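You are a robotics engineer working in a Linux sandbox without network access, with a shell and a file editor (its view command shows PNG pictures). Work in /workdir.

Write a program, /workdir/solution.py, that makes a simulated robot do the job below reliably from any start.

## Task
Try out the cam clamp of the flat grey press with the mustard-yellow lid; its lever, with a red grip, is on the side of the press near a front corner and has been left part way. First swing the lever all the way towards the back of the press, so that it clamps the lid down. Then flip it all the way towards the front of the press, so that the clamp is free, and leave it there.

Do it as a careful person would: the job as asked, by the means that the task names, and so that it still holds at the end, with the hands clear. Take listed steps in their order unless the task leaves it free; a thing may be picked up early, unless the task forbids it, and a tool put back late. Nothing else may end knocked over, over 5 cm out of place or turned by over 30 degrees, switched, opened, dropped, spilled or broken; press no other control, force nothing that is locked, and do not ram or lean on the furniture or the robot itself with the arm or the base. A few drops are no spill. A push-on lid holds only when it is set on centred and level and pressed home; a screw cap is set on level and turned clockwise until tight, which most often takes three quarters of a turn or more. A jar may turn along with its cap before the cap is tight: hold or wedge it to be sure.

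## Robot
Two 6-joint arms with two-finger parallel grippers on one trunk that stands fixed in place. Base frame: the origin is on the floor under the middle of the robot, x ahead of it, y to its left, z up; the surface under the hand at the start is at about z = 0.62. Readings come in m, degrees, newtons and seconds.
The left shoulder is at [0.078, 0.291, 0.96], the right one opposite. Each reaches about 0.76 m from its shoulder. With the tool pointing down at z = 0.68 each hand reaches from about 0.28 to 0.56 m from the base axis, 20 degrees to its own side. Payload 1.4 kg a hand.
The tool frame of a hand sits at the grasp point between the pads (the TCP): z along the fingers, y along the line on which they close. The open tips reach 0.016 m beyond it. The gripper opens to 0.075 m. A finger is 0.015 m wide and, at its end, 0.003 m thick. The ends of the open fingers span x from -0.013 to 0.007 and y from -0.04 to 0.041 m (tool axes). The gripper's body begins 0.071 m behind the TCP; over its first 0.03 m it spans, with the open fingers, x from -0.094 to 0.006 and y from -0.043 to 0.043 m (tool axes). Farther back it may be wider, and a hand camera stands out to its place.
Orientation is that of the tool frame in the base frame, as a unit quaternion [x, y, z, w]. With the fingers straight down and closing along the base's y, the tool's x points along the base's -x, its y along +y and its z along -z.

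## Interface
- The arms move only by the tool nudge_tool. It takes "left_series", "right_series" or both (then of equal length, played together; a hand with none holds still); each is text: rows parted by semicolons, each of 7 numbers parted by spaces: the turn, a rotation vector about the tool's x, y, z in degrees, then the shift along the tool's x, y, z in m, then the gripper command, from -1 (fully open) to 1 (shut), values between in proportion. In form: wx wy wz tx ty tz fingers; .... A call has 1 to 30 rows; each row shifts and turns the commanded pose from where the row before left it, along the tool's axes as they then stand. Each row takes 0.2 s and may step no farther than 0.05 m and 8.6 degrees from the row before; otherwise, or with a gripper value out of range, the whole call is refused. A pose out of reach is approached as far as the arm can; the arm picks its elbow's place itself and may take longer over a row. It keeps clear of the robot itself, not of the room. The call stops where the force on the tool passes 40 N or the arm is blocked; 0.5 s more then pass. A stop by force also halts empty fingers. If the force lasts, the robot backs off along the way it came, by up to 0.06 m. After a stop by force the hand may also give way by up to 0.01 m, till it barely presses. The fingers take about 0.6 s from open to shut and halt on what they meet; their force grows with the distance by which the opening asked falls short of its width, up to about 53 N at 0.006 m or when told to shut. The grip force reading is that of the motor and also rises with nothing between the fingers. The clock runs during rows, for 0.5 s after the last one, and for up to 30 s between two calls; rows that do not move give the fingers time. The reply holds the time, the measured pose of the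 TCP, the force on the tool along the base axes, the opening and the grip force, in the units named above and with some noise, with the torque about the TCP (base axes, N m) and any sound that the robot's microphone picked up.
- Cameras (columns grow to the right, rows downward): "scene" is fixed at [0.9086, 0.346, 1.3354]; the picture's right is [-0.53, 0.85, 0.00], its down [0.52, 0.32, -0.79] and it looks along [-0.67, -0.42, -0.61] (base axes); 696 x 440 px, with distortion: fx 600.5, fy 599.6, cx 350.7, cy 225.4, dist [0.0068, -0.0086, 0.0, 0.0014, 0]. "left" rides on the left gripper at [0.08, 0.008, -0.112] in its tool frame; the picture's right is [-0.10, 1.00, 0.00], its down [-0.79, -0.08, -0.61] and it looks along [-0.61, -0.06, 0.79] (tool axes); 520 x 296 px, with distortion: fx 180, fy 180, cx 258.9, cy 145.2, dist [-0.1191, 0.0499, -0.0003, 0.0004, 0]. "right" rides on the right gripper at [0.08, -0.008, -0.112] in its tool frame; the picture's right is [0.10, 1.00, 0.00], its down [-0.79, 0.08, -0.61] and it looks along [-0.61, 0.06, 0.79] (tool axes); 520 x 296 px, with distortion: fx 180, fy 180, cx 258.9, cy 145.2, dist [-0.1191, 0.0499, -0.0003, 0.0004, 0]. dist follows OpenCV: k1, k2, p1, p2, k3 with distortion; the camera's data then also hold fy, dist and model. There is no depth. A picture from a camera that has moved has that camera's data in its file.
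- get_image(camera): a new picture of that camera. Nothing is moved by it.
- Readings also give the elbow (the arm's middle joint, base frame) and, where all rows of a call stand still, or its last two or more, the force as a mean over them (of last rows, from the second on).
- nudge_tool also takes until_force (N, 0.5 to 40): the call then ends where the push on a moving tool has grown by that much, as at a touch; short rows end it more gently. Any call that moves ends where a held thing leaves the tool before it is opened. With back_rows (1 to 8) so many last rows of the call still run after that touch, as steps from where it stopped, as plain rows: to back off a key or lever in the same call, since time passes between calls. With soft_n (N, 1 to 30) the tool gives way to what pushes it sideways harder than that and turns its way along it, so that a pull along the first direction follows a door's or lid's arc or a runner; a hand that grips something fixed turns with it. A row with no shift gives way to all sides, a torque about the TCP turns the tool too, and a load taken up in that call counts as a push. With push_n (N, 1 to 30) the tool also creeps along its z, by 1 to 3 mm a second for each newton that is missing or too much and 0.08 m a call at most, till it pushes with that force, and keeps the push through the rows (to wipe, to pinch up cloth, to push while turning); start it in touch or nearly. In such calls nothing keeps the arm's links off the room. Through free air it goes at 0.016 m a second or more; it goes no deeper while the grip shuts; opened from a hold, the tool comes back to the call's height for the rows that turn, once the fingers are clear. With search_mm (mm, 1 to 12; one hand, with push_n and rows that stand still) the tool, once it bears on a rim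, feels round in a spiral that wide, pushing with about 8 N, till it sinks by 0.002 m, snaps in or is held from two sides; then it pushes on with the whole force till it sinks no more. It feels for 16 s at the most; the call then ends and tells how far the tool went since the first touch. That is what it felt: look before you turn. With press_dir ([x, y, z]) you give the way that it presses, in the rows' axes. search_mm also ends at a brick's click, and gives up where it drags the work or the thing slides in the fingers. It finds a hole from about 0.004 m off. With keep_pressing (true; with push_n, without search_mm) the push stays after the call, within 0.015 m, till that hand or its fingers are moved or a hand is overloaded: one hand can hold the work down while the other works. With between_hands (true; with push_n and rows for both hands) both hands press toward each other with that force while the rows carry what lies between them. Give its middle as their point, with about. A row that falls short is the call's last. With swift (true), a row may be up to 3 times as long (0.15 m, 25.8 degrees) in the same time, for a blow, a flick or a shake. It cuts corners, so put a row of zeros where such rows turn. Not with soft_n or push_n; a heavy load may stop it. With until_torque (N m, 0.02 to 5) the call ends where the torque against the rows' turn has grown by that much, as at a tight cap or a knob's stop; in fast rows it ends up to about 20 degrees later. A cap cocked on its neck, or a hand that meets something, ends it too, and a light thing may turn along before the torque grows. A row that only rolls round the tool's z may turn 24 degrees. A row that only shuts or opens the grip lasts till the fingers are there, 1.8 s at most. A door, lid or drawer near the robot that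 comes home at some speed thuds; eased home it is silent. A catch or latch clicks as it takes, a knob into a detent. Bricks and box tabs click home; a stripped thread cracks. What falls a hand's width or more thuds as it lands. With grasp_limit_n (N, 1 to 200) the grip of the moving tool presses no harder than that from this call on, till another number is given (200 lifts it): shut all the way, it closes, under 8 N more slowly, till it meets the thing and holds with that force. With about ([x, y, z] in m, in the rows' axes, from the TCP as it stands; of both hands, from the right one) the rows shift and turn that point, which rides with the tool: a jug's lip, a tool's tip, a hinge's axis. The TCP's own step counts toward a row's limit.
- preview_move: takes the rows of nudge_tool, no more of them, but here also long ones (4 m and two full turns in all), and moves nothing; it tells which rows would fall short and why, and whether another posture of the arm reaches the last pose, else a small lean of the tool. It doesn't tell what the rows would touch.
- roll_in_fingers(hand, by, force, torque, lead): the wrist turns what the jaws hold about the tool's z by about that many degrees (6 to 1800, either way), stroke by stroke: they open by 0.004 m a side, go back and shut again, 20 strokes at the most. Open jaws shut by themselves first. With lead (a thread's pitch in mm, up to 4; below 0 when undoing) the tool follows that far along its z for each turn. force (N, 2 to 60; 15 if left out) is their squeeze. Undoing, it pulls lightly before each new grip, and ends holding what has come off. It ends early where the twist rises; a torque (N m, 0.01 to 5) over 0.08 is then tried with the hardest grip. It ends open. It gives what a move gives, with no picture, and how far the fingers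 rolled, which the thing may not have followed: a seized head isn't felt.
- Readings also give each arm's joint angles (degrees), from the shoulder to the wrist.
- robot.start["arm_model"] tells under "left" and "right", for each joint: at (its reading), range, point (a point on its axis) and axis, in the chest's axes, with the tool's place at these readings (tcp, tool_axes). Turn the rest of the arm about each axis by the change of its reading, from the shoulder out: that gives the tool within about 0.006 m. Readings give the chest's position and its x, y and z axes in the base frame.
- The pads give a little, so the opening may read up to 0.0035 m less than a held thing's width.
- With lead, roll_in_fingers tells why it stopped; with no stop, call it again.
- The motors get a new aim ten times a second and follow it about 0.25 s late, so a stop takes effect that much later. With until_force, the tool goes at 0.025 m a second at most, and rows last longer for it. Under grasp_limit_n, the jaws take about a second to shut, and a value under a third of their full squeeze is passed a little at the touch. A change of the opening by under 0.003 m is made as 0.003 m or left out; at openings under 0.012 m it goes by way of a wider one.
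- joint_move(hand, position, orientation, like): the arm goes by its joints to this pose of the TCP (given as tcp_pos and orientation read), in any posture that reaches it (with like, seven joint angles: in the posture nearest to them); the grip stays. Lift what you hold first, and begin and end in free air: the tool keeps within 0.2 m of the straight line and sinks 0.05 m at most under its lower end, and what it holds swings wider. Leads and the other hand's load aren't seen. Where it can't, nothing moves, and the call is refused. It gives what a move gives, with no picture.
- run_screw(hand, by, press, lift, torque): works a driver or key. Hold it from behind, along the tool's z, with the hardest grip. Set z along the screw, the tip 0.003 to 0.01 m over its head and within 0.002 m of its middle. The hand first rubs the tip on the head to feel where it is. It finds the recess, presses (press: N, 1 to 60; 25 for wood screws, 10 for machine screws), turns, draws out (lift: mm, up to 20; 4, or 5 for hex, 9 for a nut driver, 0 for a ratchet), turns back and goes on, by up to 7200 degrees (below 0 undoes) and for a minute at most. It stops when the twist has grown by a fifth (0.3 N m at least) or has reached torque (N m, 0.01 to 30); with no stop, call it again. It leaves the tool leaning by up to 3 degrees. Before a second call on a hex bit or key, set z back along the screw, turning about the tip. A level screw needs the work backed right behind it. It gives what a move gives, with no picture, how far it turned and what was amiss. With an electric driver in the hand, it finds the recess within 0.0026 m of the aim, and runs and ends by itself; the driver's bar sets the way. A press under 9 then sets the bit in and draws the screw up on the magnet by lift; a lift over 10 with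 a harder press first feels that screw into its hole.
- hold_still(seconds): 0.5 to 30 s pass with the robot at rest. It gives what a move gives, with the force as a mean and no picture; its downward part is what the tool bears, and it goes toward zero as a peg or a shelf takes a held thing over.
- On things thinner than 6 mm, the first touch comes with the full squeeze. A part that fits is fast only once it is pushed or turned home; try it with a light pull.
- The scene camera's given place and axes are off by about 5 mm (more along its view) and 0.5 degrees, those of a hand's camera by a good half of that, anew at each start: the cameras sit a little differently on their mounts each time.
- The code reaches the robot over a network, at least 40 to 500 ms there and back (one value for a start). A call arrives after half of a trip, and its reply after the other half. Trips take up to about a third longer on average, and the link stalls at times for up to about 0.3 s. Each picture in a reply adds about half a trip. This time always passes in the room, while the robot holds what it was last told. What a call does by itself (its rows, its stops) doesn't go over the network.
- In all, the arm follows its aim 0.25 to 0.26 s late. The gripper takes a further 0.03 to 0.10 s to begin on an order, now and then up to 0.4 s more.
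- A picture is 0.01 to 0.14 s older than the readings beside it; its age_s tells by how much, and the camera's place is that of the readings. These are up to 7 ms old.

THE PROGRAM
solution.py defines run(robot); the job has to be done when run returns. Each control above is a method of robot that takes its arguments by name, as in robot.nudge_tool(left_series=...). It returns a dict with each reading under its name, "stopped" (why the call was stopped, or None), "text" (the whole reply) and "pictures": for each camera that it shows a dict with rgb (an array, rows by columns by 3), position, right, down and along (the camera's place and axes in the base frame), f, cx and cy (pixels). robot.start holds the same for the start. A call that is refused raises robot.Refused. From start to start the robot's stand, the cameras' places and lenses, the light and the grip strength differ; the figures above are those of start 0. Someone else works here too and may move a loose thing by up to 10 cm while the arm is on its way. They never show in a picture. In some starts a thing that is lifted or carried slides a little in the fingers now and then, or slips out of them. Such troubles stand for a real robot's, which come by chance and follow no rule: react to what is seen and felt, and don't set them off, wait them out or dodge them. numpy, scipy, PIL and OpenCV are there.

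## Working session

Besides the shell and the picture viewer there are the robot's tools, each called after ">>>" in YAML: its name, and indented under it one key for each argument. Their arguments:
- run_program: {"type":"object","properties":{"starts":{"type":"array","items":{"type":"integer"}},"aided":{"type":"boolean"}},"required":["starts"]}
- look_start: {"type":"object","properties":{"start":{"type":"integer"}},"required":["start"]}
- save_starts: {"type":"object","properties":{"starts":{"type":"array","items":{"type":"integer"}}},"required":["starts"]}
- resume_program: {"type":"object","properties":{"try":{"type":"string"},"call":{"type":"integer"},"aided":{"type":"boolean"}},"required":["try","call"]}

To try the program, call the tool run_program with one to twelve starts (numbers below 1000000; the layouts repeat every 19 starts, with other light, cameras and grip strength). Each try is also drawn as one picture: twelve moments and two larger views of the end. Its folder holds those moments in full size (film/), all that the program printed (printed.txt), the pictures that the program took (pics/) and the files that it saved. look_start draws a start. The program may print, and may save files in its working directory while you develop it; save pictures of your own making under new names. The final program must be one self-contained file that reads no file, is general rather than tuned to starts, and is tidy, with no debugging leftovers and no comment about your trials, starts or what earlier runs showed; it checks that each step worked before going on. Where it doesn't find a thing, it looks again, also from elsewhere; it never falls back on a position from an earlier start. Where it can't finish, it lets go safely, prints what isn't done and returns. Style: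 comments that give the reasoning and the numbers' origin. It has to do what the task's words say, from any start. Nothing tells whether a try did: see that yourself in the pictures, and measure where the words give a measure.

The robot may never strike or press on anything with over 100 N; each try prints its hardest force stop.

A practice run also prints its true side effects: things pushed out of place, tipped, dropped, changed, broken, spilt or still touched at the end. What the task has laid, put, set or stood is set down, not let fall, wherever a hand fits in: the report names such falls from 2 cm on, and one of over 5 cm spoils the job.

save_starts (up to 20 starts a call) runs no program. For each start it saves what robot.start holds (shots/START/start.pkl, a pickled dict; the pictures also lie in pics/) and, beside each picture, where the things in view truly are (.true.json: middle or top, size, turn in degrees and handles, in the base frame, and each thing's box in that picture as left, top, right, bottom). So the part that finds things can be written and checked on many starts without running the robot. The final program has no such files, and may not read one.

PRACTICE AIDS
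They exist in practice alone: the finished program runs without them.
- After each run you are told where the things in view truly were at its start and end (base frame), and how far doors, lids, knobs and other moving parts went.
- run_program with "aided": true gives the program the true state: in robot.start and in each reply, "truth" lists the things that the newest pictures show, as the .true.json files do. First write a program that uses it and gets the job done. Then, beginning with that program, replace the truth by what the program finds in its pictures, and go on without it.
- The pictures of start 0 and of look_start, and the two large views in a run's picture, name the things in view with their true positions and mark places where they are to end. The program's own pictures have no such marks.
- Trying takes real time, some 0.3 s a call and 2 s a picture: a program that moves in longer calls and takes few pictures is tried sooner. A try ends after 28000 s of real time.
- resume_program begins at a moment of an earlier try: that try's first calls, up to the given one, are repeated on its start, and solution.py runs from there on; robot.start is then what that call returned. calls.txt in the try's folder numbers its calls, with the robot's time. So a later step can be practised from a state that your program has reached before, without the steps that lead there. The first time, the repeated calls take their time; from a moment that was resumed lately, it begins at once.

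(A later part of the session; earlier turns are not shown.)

View /workdir/runs/016_start1013/film.png

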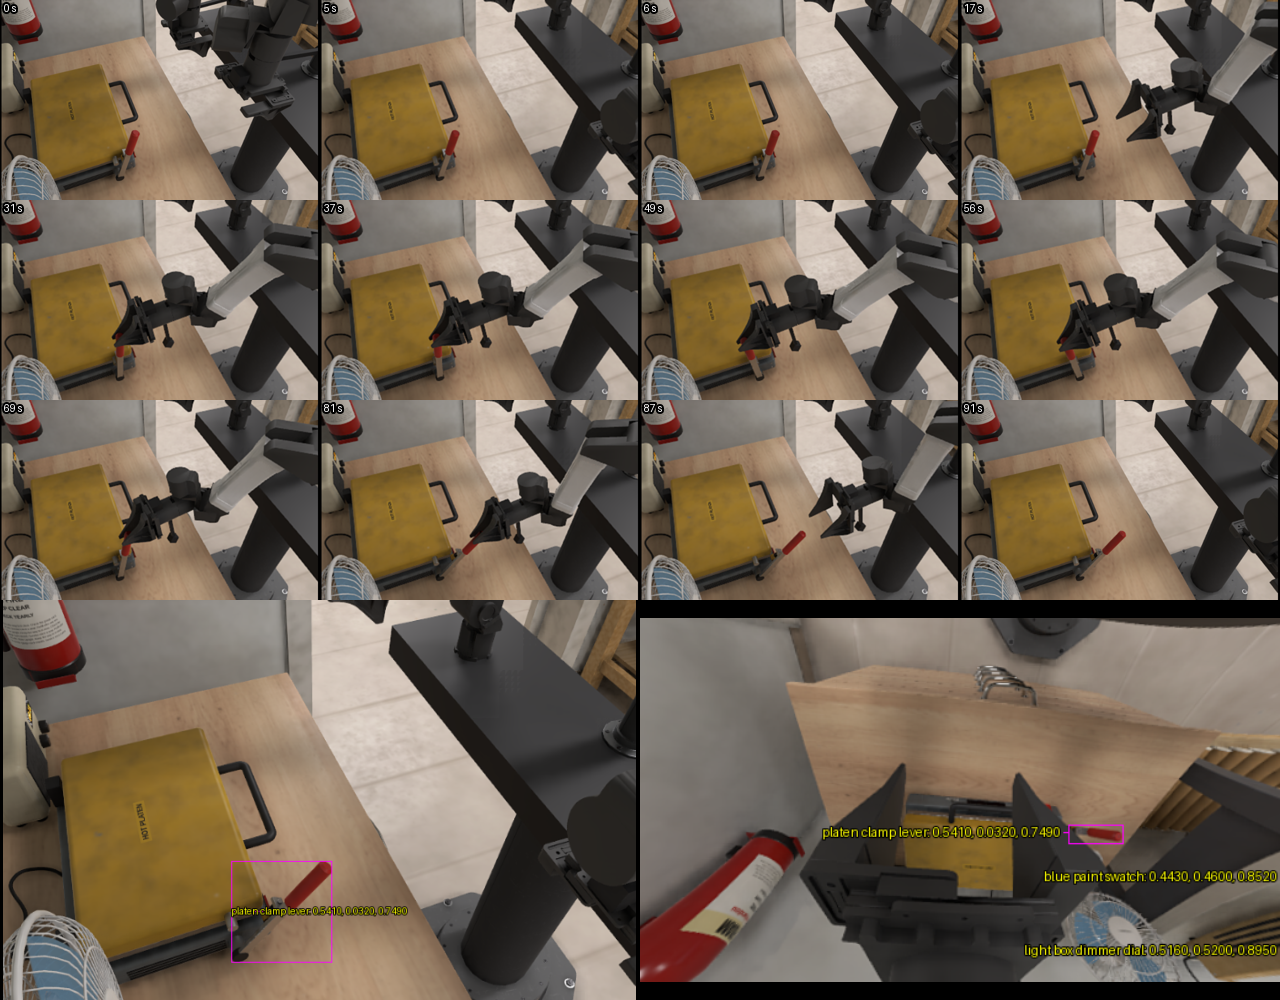

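>>> run_program:
  starts: [1019,1020,1021,1022,1023,1024,1025,524287,77777,314159,999331,86420]

```text
start 1019: the program ran to its end; ended at 67 s after 46 calls; force stops 0; side effects: none; picture: runs/017_start1019/film.png
truly, at the start (base frame, m): platen clamp lever middle [0.584, -0.018, 0.772], turned to 17.2 degrees (shut -4.0, open 40.0); blue paint swatch middle [0.443, 0.41, 0.852], turned -90.0 degrees; sprung shoe of the clamp lever middle [0.594, -0.033, 0.738], slid to -0.0 (shut 0.0, open 0.004); dry mounting press power switch middle [0.554, -0.085, 0.656], turned to -7.0 degrees (shut -7.0, open 7.0); light box dimmer dial middle [0.516, 0.47, 0.895], turned to 0.0 degrees (shut 0.0, open 120.0); heated platen middle [0.696, -0.255, 0.717], turned to -0.0 degrees (shut 0.0, open 65.0)
truly, at the end (base frame, m): platen clamp lever middle [0.541, -0.018, 0.749], turned to 40.0 degrees (shut -4.0, open 40.0); blue paint swatch middle [0.443, 0.41, 0.852], turned -90.0 degrees; light box dimmer dial middle [0.516, 0.47, 0.895], turned to 0.0 degrees (shut 0.0, open 120.0); drawing pencil middle [0.448, 0.61, 0.854], turned -85.0 degrees
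truly, parts that move: platen clamp lever turns from -4 (shut) to 40 (open) degrees: 17.2 at the start, -4 to 40 on the way, 40 at the end; sprung shoe of the clamp lever slides from 0 (shut) to 4 (open) mm: -0 at the start, -0 to 2.4 on the way, -0 at the end; dry mounting press power switch turns from -7 (shut) to 7 (open) degrees: -7 at the start, -7 to -7 on the way, -7 at the end; light box dimmer dial turns from 0 (shut) to 120 (open) degrees: 0 at the start, 0 to 0 on the way, 0 at the end; heated platen turns from 0 (shut) to 65 (open) degrees: -0 at the start, -0 to -0 on the way, -0 at the end; desk fan vanes turns from 0 (shut) to 180 (open) degrees: 0 at the start, 0 to 0 on the way, 0 at the end; desk fan speed dial turns from 0 (shut) to 120 (open) degrees: 0 at the start, 0 to 0 on the way, 0 at the end; top plan chest drawer slides from 0 (shut) to 613 (open) mm: 0 at the start, 0 to 0 on the way, 0 at the end
Done: the lid was clamped, and the lever is now all the way to the front.

start 1020: the program ran to its end; ended at 87 s after 50 calls; force stops 0; side effects: none; picture: runs/017_start1020/film.png
truly, at the start (base frame, m): platen clamp lever middle [0.584, -0.068, 0.772], turned to 17.2 degrees (shut -4.0, open 40.0); blue paint swatch middle [0.443, 0.36, 0.852], turned -90.0 degrees; light box dimmer dial middle [0.516, 0.42, 0.895], turned to 0.0 degrees (shut 0.0, open 120.0); sprung shoe of the clamp lever middle [0.594, -0.083, 0.738], slid to -0.0 (shut 0.0, open 0.004)
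truly, at the end (base frame, m): platen clamp lever middle [0.541, -0.068, 0.749], turned to 40.0 degrees (shut -4.0, open 40.0); blue paint swatch middle [0.443, 0.36, 0.852], turned -90.0 degrees; light box dimmer dial middle [0.516, 0.42, 0.895], turned to 0.0 degrees (shut 0.0, open 120.0); drawing pencil middle [0.448, 0.56, 0.854], turned -85.0 degrees
truly, parts that move: platen clamp lever turns from -4 (shut) to 40 (open) degrees: 17.2 at the start, -4 to 40 on the way, 40 at the end; light box dimmer dial turns from 0 (shut) to 120 (open) degrees: 0 at the start, 0 to 0 on the way, 0 at the end; sprung shoe of the clamp lever slides from 0 (shut) to 4 (open) mm: -0 at the start, -0 to 2.4 on the way, -0 at the end; dry mounting press power switch turns from -7 (shut) to 7 (open) degrees: -7 at the start, -7 to -7 on the way, -7 at the end; desk fan vanes turns from 0 (shut) to 180 (open) degrees: 0 at the start, 0 to 0 on the way, 0 at the end; heated platen turns from 0 (shut) to 65 (open) degrees: -0 at the start, -0 to -0 on the way, -0 at the end; desk fan speed dial turns from 0 (shut) to 120 (open) degrees: 0 at the start, 0 to 0 on the way, 0 at the end; top plan chest drawer slides from 0 (shut) to 613 (open) mm: 0 at the start, 0 to 0 on the way, 0 at the end
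Done: the lid was clamped, and the lever is now all the way to the front.

start 1021: the program ran to its end; ended at 75 s after 52 calls; force stops 0; side effects: none; picture: runs/017_start1021/film.png
truly, at the start (base frame, m): platen clamp lever middle [0.584, -0.018, 0.772], turned to 17.2 degrees (shut -4.0, open 40.0); blue paint swatch middle [0.443, 0.41, 0.852], turned -90.0 degrees; light box dimmer dial middle [0.516, 0.47, 0.895], turned to 0.0 degrees (shut 0.0, open 120.0); sprung shoe of the clamp lever middle [0.594, -0.033, 0.738], slid to -0.0 (shut 0.0, open 0.004); dry mounting press power switch middle [0.554, -0.085, 0.656], turned to -7.0 degrees (shut -7.0, open 7.0)
truly, at the end (base frame, m): platen clamp lever middle [0.541, -0.018, 0.749], turned to 40.0 degrees (shut -4.0, open 40.0); blue paint swatch middle [0.443, 0.41, 0.852], turned -90.0 degrees; light box dimmer dial middle [0.516, 0.47, 0.895], turned to 0.0 degrees (shut 0.0, open 120.0); drawing pencil middle [0.448, 0.61, 0.854], turned -85.0 degrees
truly, parts that move: platen clamp lever turns from -4 (shut) to 40 (open) degrees: 17.2 at the start, -4 to 40 on the way, 40 at the end; light box dimmer dial turns from 0 (shut) to 120 (open) degrees: 0 at the start, 0 to 0 on the way, 0 at the end; sprung shoe of the clamp lever slides from 0 (shut) to 4 (open) mm: -0 at the start, -0 to 2.4 on the way, -0 at the end; dry mounting press power switch turns from -7 (shut) to 7 (open) degrees: -7 at the start, -7 to -7 on the way, -7 at the end; heated platen turns from 0 (shut) to 65 (open) degrees: -0 at the start, -0 to -0 on the way, -0 at the end; desk fan vanes turns from 0 (shut) to 180 (open) degrees: 0 at the start, 0 to 0 on the way, 0 at the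 end; desk fan speed dial turns from 0 (shut) to 120 (open) degrees: 0 at the start, 0 to 0 on the way, 0 at the end; top plan chest drawer slides from 0 (shut) to 613 (open) mm: 0 at the start, 0 to 0 on the way, 0 at the end
Done: the lid was clamped, and the lever is now all the way to the front.

start 1022: the program ran to its end; ended at 100 s after 62 calls; force stops 0; side effects: none; picture: runs/017_start1022/film.png
truly, at the start (base frame, m): platen clamp lever middle [0.584, -0.068, 0.772], turned to 17.2 degrees (shut -4.0, open 40.0); blue paint swatch middle [0.443, 0.36, 0.852], turned -90.0 degrees; sprung shoe of the clamp lever middle [0.594, -0.083, 0.738], slid to -0.0 (shut 0.0, open 0.004); dry mounting press power switch middle [0.554, -0.135, 0.656], turned to -7.0 degrees (shut -7.0, open 7.0); light box dimmer dial middle [0.516, 0.42, 0.895], turned to 0.0 degrees (shut 0.0, open 120.0)
truly, at the end (base frame, m): platen clamp lever middle [0.541, -0.068, 0.749], turned to 40.0 degrees (shut -4.0, open 40.0); blue paint swatch middle [0.443, 0.36, 0.852], turned -90.0 degrees; light box dimmer dial middle [0.516, 0.42, 0.895], turned to 0.0 degrees (shut 0.0, open 120.0); drawing pencil middle [0.448, 0.56, 0.854], turned -85.0 degrees
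truly, parts that move: platen clamp lever turns from -4 (shut) to 40 (open) degrees: 17.2 at the start, -4 to 40 on the way, 40 at the end; sprung shoe of the clamp lever slides from 0 (shut) to 4 (open) mm: -0 at the start, -0 to 2.3 on the way, -0 at the end; dry mounting press power switch turns from -7 (shut) to 7 (open) degrees: -7 at the start, -7 to -7 on the way, -7 at the end; light box dimmer dial turns from 0 (shut) to 120 (open) degrees: 0 at the start, 0 to 0 on the way, 0 at the end; desk fan vanes turns from 0 (shut) to 180 (open) degrees: 0 at the start, 0 to 0 on the way, 0 at the end; heated platen turns from 0 (shut) to 65 (open) degrees: -0 at the start, -0 to -0 on the way, -0 at the end; desk fan speed dial turns from 0 (shut) to 120 (open) degrees: 0 at the start, 0 to 0 on the way, 0 at the end; top plan chest drawer slides from 0 (shut) to 613 (open) mm: 0 at the start, 0 to 0 on the way, 0 at the end
Done: the lid was clamped, and the lever is now all the way to the front.

start 1023: the program ran to its end; ended at 76 s after 48 calls; force stops 0; side effects: none; picture: runs/017_start1023/film.png
truly, at the start (base frame, m): platen clamp lever middle [0.584, -0.018, 0.772], turned to 17.2 degrees (shut -4.0, open 40.0); blue paint swatch middle [0.443, 0.41, 0.852], turned -90.0 degrees; sprung shoe of the clamp lever middle [0.594, -0.033, 0.738], slid to -0.0 (shut 0.0, open 0.004); light box dimmer dial middle [0.516, 0.47, 0.895], turned to 0.0 degrees (shut 0.0, open 120.0); dry mounting press power switch middle [0.554, -0.085, 0.656], turned to -7.0 degrees (shut -7.0, open 7.0)
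truly, at the end (base frame, m): platen clamp lever middle [0.541, -0.018, 0.749], turned to 40.0 degrees (shut -4.0, open 40.0); blue paint swatch middle [0.443, 0.41, 0.852], turned -90.0 degrees; light box dimmer dial middle [0.516, 0.47, 0.895], turned to 0.0 degrees (shut 0.0, open 120.0); drawing pencil middle [0.448, 0.61, 0.854], turned -85.0 degrees
truly, parts that move: platen clamp lever turns from -4 (shut) to 40 (open) degrees: 17.2 at the start, -4 to 40 on the way, 40 at the end; sprung shoe of the clamp lever slides from 0 (shut) to 4 (open) mm: -0 at the start, -0 to 2.3 on the way, -0 at the end; light box dimmer dial turns from 0 (shut) to 120 (open) degrees: 0 at the start, 0 to 0 on the way, 0 at the end; dry mounting press power switch turns from -7 (shut) to 7 (open) degrees: -7 at the start, -7 to -7 on the way, -7 at the end; heated platen turns from 0 (shut) to 65 (open) degrees: -0 at the start, -0 to -0 on the way, -0 at the end; desk fan vanes turns from 0 (shut) to 180 (open) degrees: 0 at the start, 0 to 0 on the way, 0 at the end; desk fan speed dial turns from 0 (shut) to 120 (open) degrees: 0 at the start, 0 to 0 on the way, 0 at the end; top plan chest drawer slides from 0 (shut) to 613 (open) mm: 0 at the start, 0 to 0 on the way, 0 at the end
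Done: the lid was clamped, and the lever is now all the way to the front.

start 1024: the program ran to its end; ended at 87 s after 52 calls; force stops 0; side effects: none; picture: runs/017_start1024/film.png
truly, at the start (base frame, m): platen clamp lever middle [0.584, -0.068, 0.772], turned to 17.2 degrees (shut -4.0, open 40.0); blue paint swatch middle [0.443, 0.36, 0.852], turned -90.0 degrees; sprung shoe of the clamp lever middle [0.594, -0.083, 0.738], slid to -0.0 (shut 0.0, open 0.004); dry mounting press power switch middle [0.554, -0.135, 0.656], turned to -7.0 degrees (shut -7.0, open 7.0); light box dimmer dial middle [0.516, 0.42, 0.895], turned to 0.0 degrees (shut 0.0, open 120.0)
truly, at the end (base frame, m): platen clamp lever middle [0.541, -0.068, 0.749], turned to 40.0 degrees (shut -4.0, open 40.0); blue paint swatch middle [0.443, 0.36, 0.852], turned -90.0 degrees; light box dimmer dial middle [0.516, 0.42, 0.895], turned to 0.0 degrees (shut 0.0, open 120.0); drawing pencil middle [0.448, 0.56, 0.854], turned -85.0 degrees
truly, parts that move: platen clamp lever turns from -4 (shut) to 40 (open) degrees: 17.2 at the start, -4 to 40 on the way, 40 at the end; sprung shoe of the clamp lever slides from 0 (shut) to 4 (open) mm: -0 at the start, -0 to 2.4 on the way, -0 at the end; dry mounting press power switch turns from -7 (shut) to 7 (open) degrees: -7 at the start, -7 to -7 on the way, -7 at the end; light box dimmer dial turns from 0 (shut) to 120 (open) degrees: 0 at the start, 0 to 0 on the way, 0 at the end; heated platen turns from 0 (shut) to 65 (open) degrees: -0 at the start, -0 to -0 on the way, -0 at the end; desk fan vanes turns from 0 (shut) to 180 (open) degrees: 0 at the start, 0 to 0 on the way, 0 at the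 end; desk fan speed dial turns from 0 (shut) to 120 (open) degrees: 0 at the start, 0 to 0 on the way, 0 at the end; top plan chest drawer slides from 0 (shut) to 613 (open) mm: 0 at the start, 0 to 0 on the way, 0 at the end
Done: the lid was clamped, and the lever is now all the way to the front.

start 1025: the program ran to its end; ended at 82 s after 61 calls; force stops 0; side effects: none; picture: runs/017_start1025/film.png
truly, at the start (base frame, m): platen clamp lever middle [0.584, -0.068, 0.772], turned to 17.2 degrees (shut -4.0, open 40.0); blue paint swatch middle [0.443, 0.36, 0.852], turned -90.0 degrees; sprung shoe of the clamp lever middle [0.594, -0.083, 0.738], slid to -0.0 (shut 0.0, open 0.004); dry mounting press power switch middle [0.554, -0.135, 0.656], turned to -7.0 degrees (shut -7.0, open 7.0); light box dimmer dial middle [0.516, 0.42, 0.895], turned to 0.0 degrees (shut 0.0, open 120.0)
truly, at the end (base frame, m): platen clamp lever middle [0.541, -0.068, 0.749], turned to 40.0 degrees (shut -4.0, open 40.0); blue paint swatch middle [0.443, 0.36, 0.852], turned -90.0 degrees; light box dimmer dial middle [0.516, 0.42, 0.895], turned to 0.0 degrees (shut 0.0, open 120.0); drawing pencil middle [0.448, 0.56, 0.854], turned -85.0 degrees
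truly, parts that move: platen clamp lever turns from -4 (shut) to 40 (open) degrees: 17.2 at the start, -4 to 40 on the way, 40 at the end; sprung shoe of the clamp lever slides from 0 (shut) to 4 (open) mm: -0 at the start, -0 to 2.4 on the way, -0 at the end; dry mounting press power switch turns from -7 (shut) to 7 (open) degrees: -7 at the start, -7 to -7 on the way, -7 at the end; light box dimmer dial turns from 0 (shut) to 120 (open) degrees: 0 at the start, 0 to 0 on the way, 0 at the end; heated platen turns from 0 (shut) to 65 (open) degrees: -0 at the start, -0 to -0 on the way, -0 at the end; desk fan vanes turns from 0 (shut) to 180 (open) degrees: 0 at the start, 0 to 0 on the way, 0 at the end; desk fan speed dial turns from 0 (shut) to 120 (open) degrees: 0 at the start, 0 to 0 on the way, 0 at the end; top plan chest drawer slides from 0 (shut) to 613 (open) mm: 0 at the start, 0 to 0 on the way, 0 at the end
Done: the lid was clamped, and the lever is now all the way to the front.

start 524287: the program ran to its end; ended at 81 s after 52 calls; force stops 0; side effects: none; picture: runs/017_start524287/film.png
truly, at the start (base frame, m): platen clamp lever middle [0.584, -0.018, 0.772], turned to 17.2 degrees (shut -4.0, open 40.0); blue paint swatch middle [0.443, 0.41, 0.852], turned -90.0 degrees; light box dimmer dial middle [0.516, 0.47, 0.895], turned to 0.0 degrees (shut 0.0, open 120.0); sprung shoe of the clamp lever middle [0.594, -0.033, 0.738], slid to -0.0 (shut 0.0, open 0.004); dry mounting press power switch middle [0.554, -0.085, 0.656], turned to -7.0 degrees (shut -7.0, open 7.0)
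truly, at the end (base frame, m): platen clamp lever middle [0.541, -0.018, 0.749], turned to 40.0 degrees (shut -4.0, open 40.0); blue paint swatch middle [0.443, 0.41, 0.852], turned -90.0 degrees; light box dimmer dial middle [0.516, 0.47, 0.895], turned to 0.0 degrees (shut 0.0, open 120.0); drawing pencil middle [0.448, 0.61, 0.854], turned -85.0 degrees
truly, parts that move: platen clamp lever turns from -4 (shut) to 40 (open) degrees: 17.2 at the start, -4 to 40 on the way, 40 at the end; light box dimmer dial turns from 0 (shut) to 120 (open) degrees: 0 at the start, 0 to 0 on the way, 0 at the end; sprung shoe of the clamp lever slides from 0 (shut) to 4 (open) mm: -0 at the start, -0 to 2.4 on the way, -0 at the end; dry mounting press power switch turns from -7 (shut) to 7 (open) degrees: -7 at the start, -7 to -7 on the way, -7 at the end; desk fan vanes turns from 0 (shut) to 180 (open) degrees: 0 at the start, 0 to 0 on the way, 0 at the end; heated platen turns from 0 (shut) to 65 (open) degrees: -0 at the start, -0 to -0 on the way, -0 at the end; desk fan speed dial turns from 0 (shut) to 120 (open) degrees: 0 at the start, 0 to 0 on the way, 0 at the end; top plan chest drawer slides from 0 (shut) to 613 (open) mm: 0 at the start, 0 to 0 on the way, 0 at the end
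Done: the lid was clamped, and the lever is now all the way to the front.

start 77777: the program ran to its end; ended at 69 s after 47 calls; force stops 0; side effects: none; picture: runs/017_start77777/film.png
truly, at the start (base frame, m): platen clamp lever middle [0.584, -0.018, 0.772], turned to 17.2 degrees (shut -4.0, open 40.0); sprung shoe of the clamp lever middle [0.594, -0.033, 0.738], slid to -0.0 (shut 0.0, open 0.004); dry mounting press power switch middle [0.554, -0.085, 0.656], turned to -7.0 degrees (shut -7.0, open 7.0); blue paint swatch middle [0.443, 0.41, 0.852], turned -90.0 degrees
truly, at the end (base frame, m): platen clamp lever middle [0.541, -0.018, 0.749], turned to 40.0 degrees (shut -4.0, open 40.0); blue paint swatch middle [0.443, 0.41, 0.852], turned -90.0 degrees; light box dimmer dial middle [0.516, 0.47, 0.895], turned to 0.0 degrees (shut 0.0, open 120.0); drawing pencil middle [0.448, 0.61, 0.854], turned -85.0 degrees
truly, parts that move: platen clamp lever turns from -4 (shut) to 40 (open) degrees: 17.2 at the start, -4 to 40 on the way, 40 at the end; sprung shoe of the clamp lever slides from 0 (shut) to 4 (open) mm: -0 at the start, -0 to 2.4 on the way, -0 at the end; dry mounting press power switch turns from -7 (shut) to 7 (open) degrees: -7 at the start, -7 to -7 on the way, -7 at the end; light box dimmer dial turns from 0 (shut) to 120 (open) degrees: 0 at the start, 0 to 0 on the way, 0 at the end; heated platen turns from 0 (shut) to 65 (open) degrees: -0 at the start, -0 to -0 on the way, -0 at the end; desk fan vanes turns from 0 (shut) to 180 (open) degrees: 0 at the start, 0 to 0 on the way, 0 at the end; desk fan speed dial turns from 0 (shut) to 120 (open) degrees: 0 at the start, 0 to 0 on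 the way, 0 at the end; top plan chest drawer slides from 0 (shut) to 613 (open) mm: 0 at the start, 0 to 0 on the way, 0 at the end
Done: the lid was clamped, and the lever is now all the way to the front.

start 314159: the program ran to its end; ended at 80 s after 52 calls; force stops 0; side effects: none; picture: runs/017_start314159/film.png
truly, at the start (base frame, m): platen clamp lever middle [0.584, -0.068, 0.772], turned to 17.2 degrees (shut -4.0, open 40.0); blue paint swatch middle [0.443, 0.36, 0.852], turned -90.0 degrees; light box dimmer dial middle [0.516, 0.42, 0.895], turned to 0.0 degrees (shut 0.0, open 120.0); sprung shoe of the clamp lever middle [0.594, -0.083, 0.738], slid to -0.0 (shut 0.0, open 0.004); dry mounting press power switch middle [0.554, -0.135, 0.656], turned to -7.0 degrees (shut -7.0, open 7.0)
truly, at the end (base frame, m): platen clamp lever middle [0.541, -0.068, 0.749], turned to 40.0 degrees (shut -4.0, open 40.0); blue paint swatch middle [0.443, 0.36, 0.852], turned -90.0 degrees; light box dimmer dial middle [0.516, 0.42, 0.895], turned to 0.0 degrees (shut 0.0, open 120.0); drawing pencil middle [0.448, 0.56, 0.854], turned -85.0 degrees
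truly, parts that move: platen clamp lever turns from -4 (shut) to 40 (open) degrees: 17.2 at the start, -4 to 40 on the way, 40 at the end; light box dimmer dial turns from 0 (shut) to 120 (open) degrees: 0 at the start, 0 to 0 on the way, 0 at the end; sprung shoe of the clamp lever slides from 0 (shut) to 4 (open) mm: -0 at the start, -0 to 2.4 on the way, -0 at the end; dry mounting press power switch turns from -7 (shut) to 7 (open) degrees: -7 at the start, -7 to -7 on the way, -7 at the end; heated platen turns from 0 (shut) to 65 (open) degrees: -0 at the start, -0 to -0 on the way, -0 at the end; desk fan vanes turns from 0 (shut) to 180 (open) degrees: 0 at the start, 0 to 0 on the way, 0 at the end; desk fan speed dial turns from 0 (shut) to 120 (open) degrees: 0 at the start, 0 to 0 on the way, 0 at the end; top plan chest drawer slides from 0 (shut) to 613 (open) mm: 0 at the start, 0 to 0 on the way, 0 at the end
Done: the lid was clamped, and the lever is now all the way to the front.

start 999331: the program ran to its end; ended at 82 s after 47 calls; force stops 0; side effects: none; picture: runs/017_start999331/film.png
truly, at the start (base frame, m): platen clamp lever middle [0.584, -0.018, 0.772], turned to 17.2 degrees (shut -4.0, open 40.0); blue paint swatch middle [0.443, 0.41, 0.852], turned -90.0 degrees; sprung shoe of the clamp lever middle [0.594, -0.033, 0.738], slid to -0.0 (shut 0.0, open 0.004); dry mounting press power switch middle [0.554, -0.085, 0.656], turned to -7.0 degrees (shut -7.0, open 7.0); light box dimmer dial middle [0.516, 0.47, 0.895], turned to 0.0 degrees (shut 0.0, open 120.0); heated platen middle [0.696, -0.255, 0.717], turned to -0.0 degrees (shut 0.0, open 65.0)
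truly, at the end (base frame, m): platen clamp lever middle [0.541, -0.018, 0.749], turned to 40.0 degrees (shut -4.0, open 40.0); blue paint swatch middle [0.443, 0.41, 0.852], turned -90.0 degrees; light box dimmer dial middle [0.516, 0.47, 0.895], turned to 0.0 degrees (shut 0.0, open 120.0); drawing pencil middle [0.448, 0.61, 0.854], turned -85.0 degrees
truly, parts that move: platen clamp lever turns from -4 (shut) to 40 (open) degrees: 17.2 at the start, -4 to 40 on the way, 40 at the end; sprung shoe of the clamp lever slides from 0 (shut) to 4 (open) mm: -0 at the start, -0 to 2.4 on the way, -0 at the end; dry mounting press power switch turns from -7 (shut) to 7 (open) degrees: -7 at the start, -7 to -7 on the way, -7 at the end; light box dimmer dial turns from 0 (shut) to 120 (open) degrees: 0 at the start, 0 to 0 on the way, 0 at the end; heated platen turns from 0 (shut) to 65 (open) degrees: -0 at the start, -0 to -0 on the way, -0 at the end; desk fan vanes turns from 0 (shut) to 180 (open) degrees: 0 at the start, 0 to 0 on the way, 0 at the end; desk fan speed dial turns from 0 (shut) to 120 (open) degrees: 0 at the start, 0 to 0 on the way, 0 at the end; top plan chest drawer slides from 0 (shut) to 613 (open) mm: 0 at the start, 0 to 0 on the way, 0 at the end
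Done: the lid was clamped, and the lever is now all the way to the front.

start 86420: the program ran to its end; ended at 85 s after 52 calls; force stops 0; side effects: none; picture: runs/017_start86420/film.png
truly, at the start (base frame, m): platen clamp lever middle [0.584, -0.068, 0.772], turned to 17.2 degrees (shut -4.0, open 40.0); blue paint swatch middle [0.443, 0.36, 0.852], turned -90.0 degrees; sprung shoe of the clamp lever middle [0.594, -0.083, 0.738], slid to -0.0 (shut 0.0, open 0.004); light box dimmer dial middle [0.516, 0.42, 0.895], turned to 0.0 degrees (shut 0.0, open 120.0); dry mounting press power switch middle [0.554, -0.135, 0.656], turned to -7.0 degrees (shut -7.0, open 7.0); heated platen middle [0.696, -0.305, 0.717], turned to -0.0 degrees (shut 0.0, open 65.0)
truly, at the end (base frame, m): platen clamp lever middle [0.541, -0.068, 0.749], turned to 40.0 degrees (shut -4.0, open 40.0); blue paint swatch middle [0.443, 0.36, 0.852], turned -90.0 degrees; light box dimmer dial middle [0.516, 0.42, 0.895], turned to 0.0 degrees (shut 0.0, open 120.0); drawing pencil middle [0.448, 0.56, 0.854], turned -85.0 degrees
truly, parts that move: platen clamp lever turns from -4 (shut) to 40 (open) degrees: 17.2 at the start, -4 to 40 on the way, 40 at the end; sprung shoe of the clamp lever slides from 0 (shut) to 4 (open) mm: -0 at the start, -0 to 2.4 on the way, -0 at the end; light box dimmer dial turns from 0 (shut) to 120 (open) degrees: 0 at the start, 0 to 0 on the way, 0 at the end; dry mounting press power switch turns from -7 (shut) to 7 (open) degrees: -7 at the start, -7 to -7 on the way, -7 at the end; heated platen turns from 0 (shut) to 65 (open) degrees: -0 at the start, -0 to -0 on the way, -0 at the end; desk fan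 vanes turns from 0 (shut) to 180 (open) degrees: 0 at the start, 0 to 0 on the way, 0 at the end; desk fan speed dial turns from 0 (shut) to 120 (open) degrees: 0 at the start, 0 to 0 on the way, 0 at the end; top plan chest drawer slides from 0 (shut) to 613 (open) mm: 0 at the start, 0 to 0 on the way, 0 at the end
Done: the lid was clamped, and the lever is now all the way to the front.
```

```bash
cd /workdir && cmp solution.py runs/017_start86420/solution.py && cmp solution.py runs/016_start1013/solution.py && echo identical; cat runs/01[67]_*/printed.txt | sort | uniq -c; grep -n -i "trial\|run [0-9]\|start [0-9]\|starts\|debug" solution.py
```

```text
identical
     24 Done: the lid was clamped, and the lever is now all the way to the front.
```

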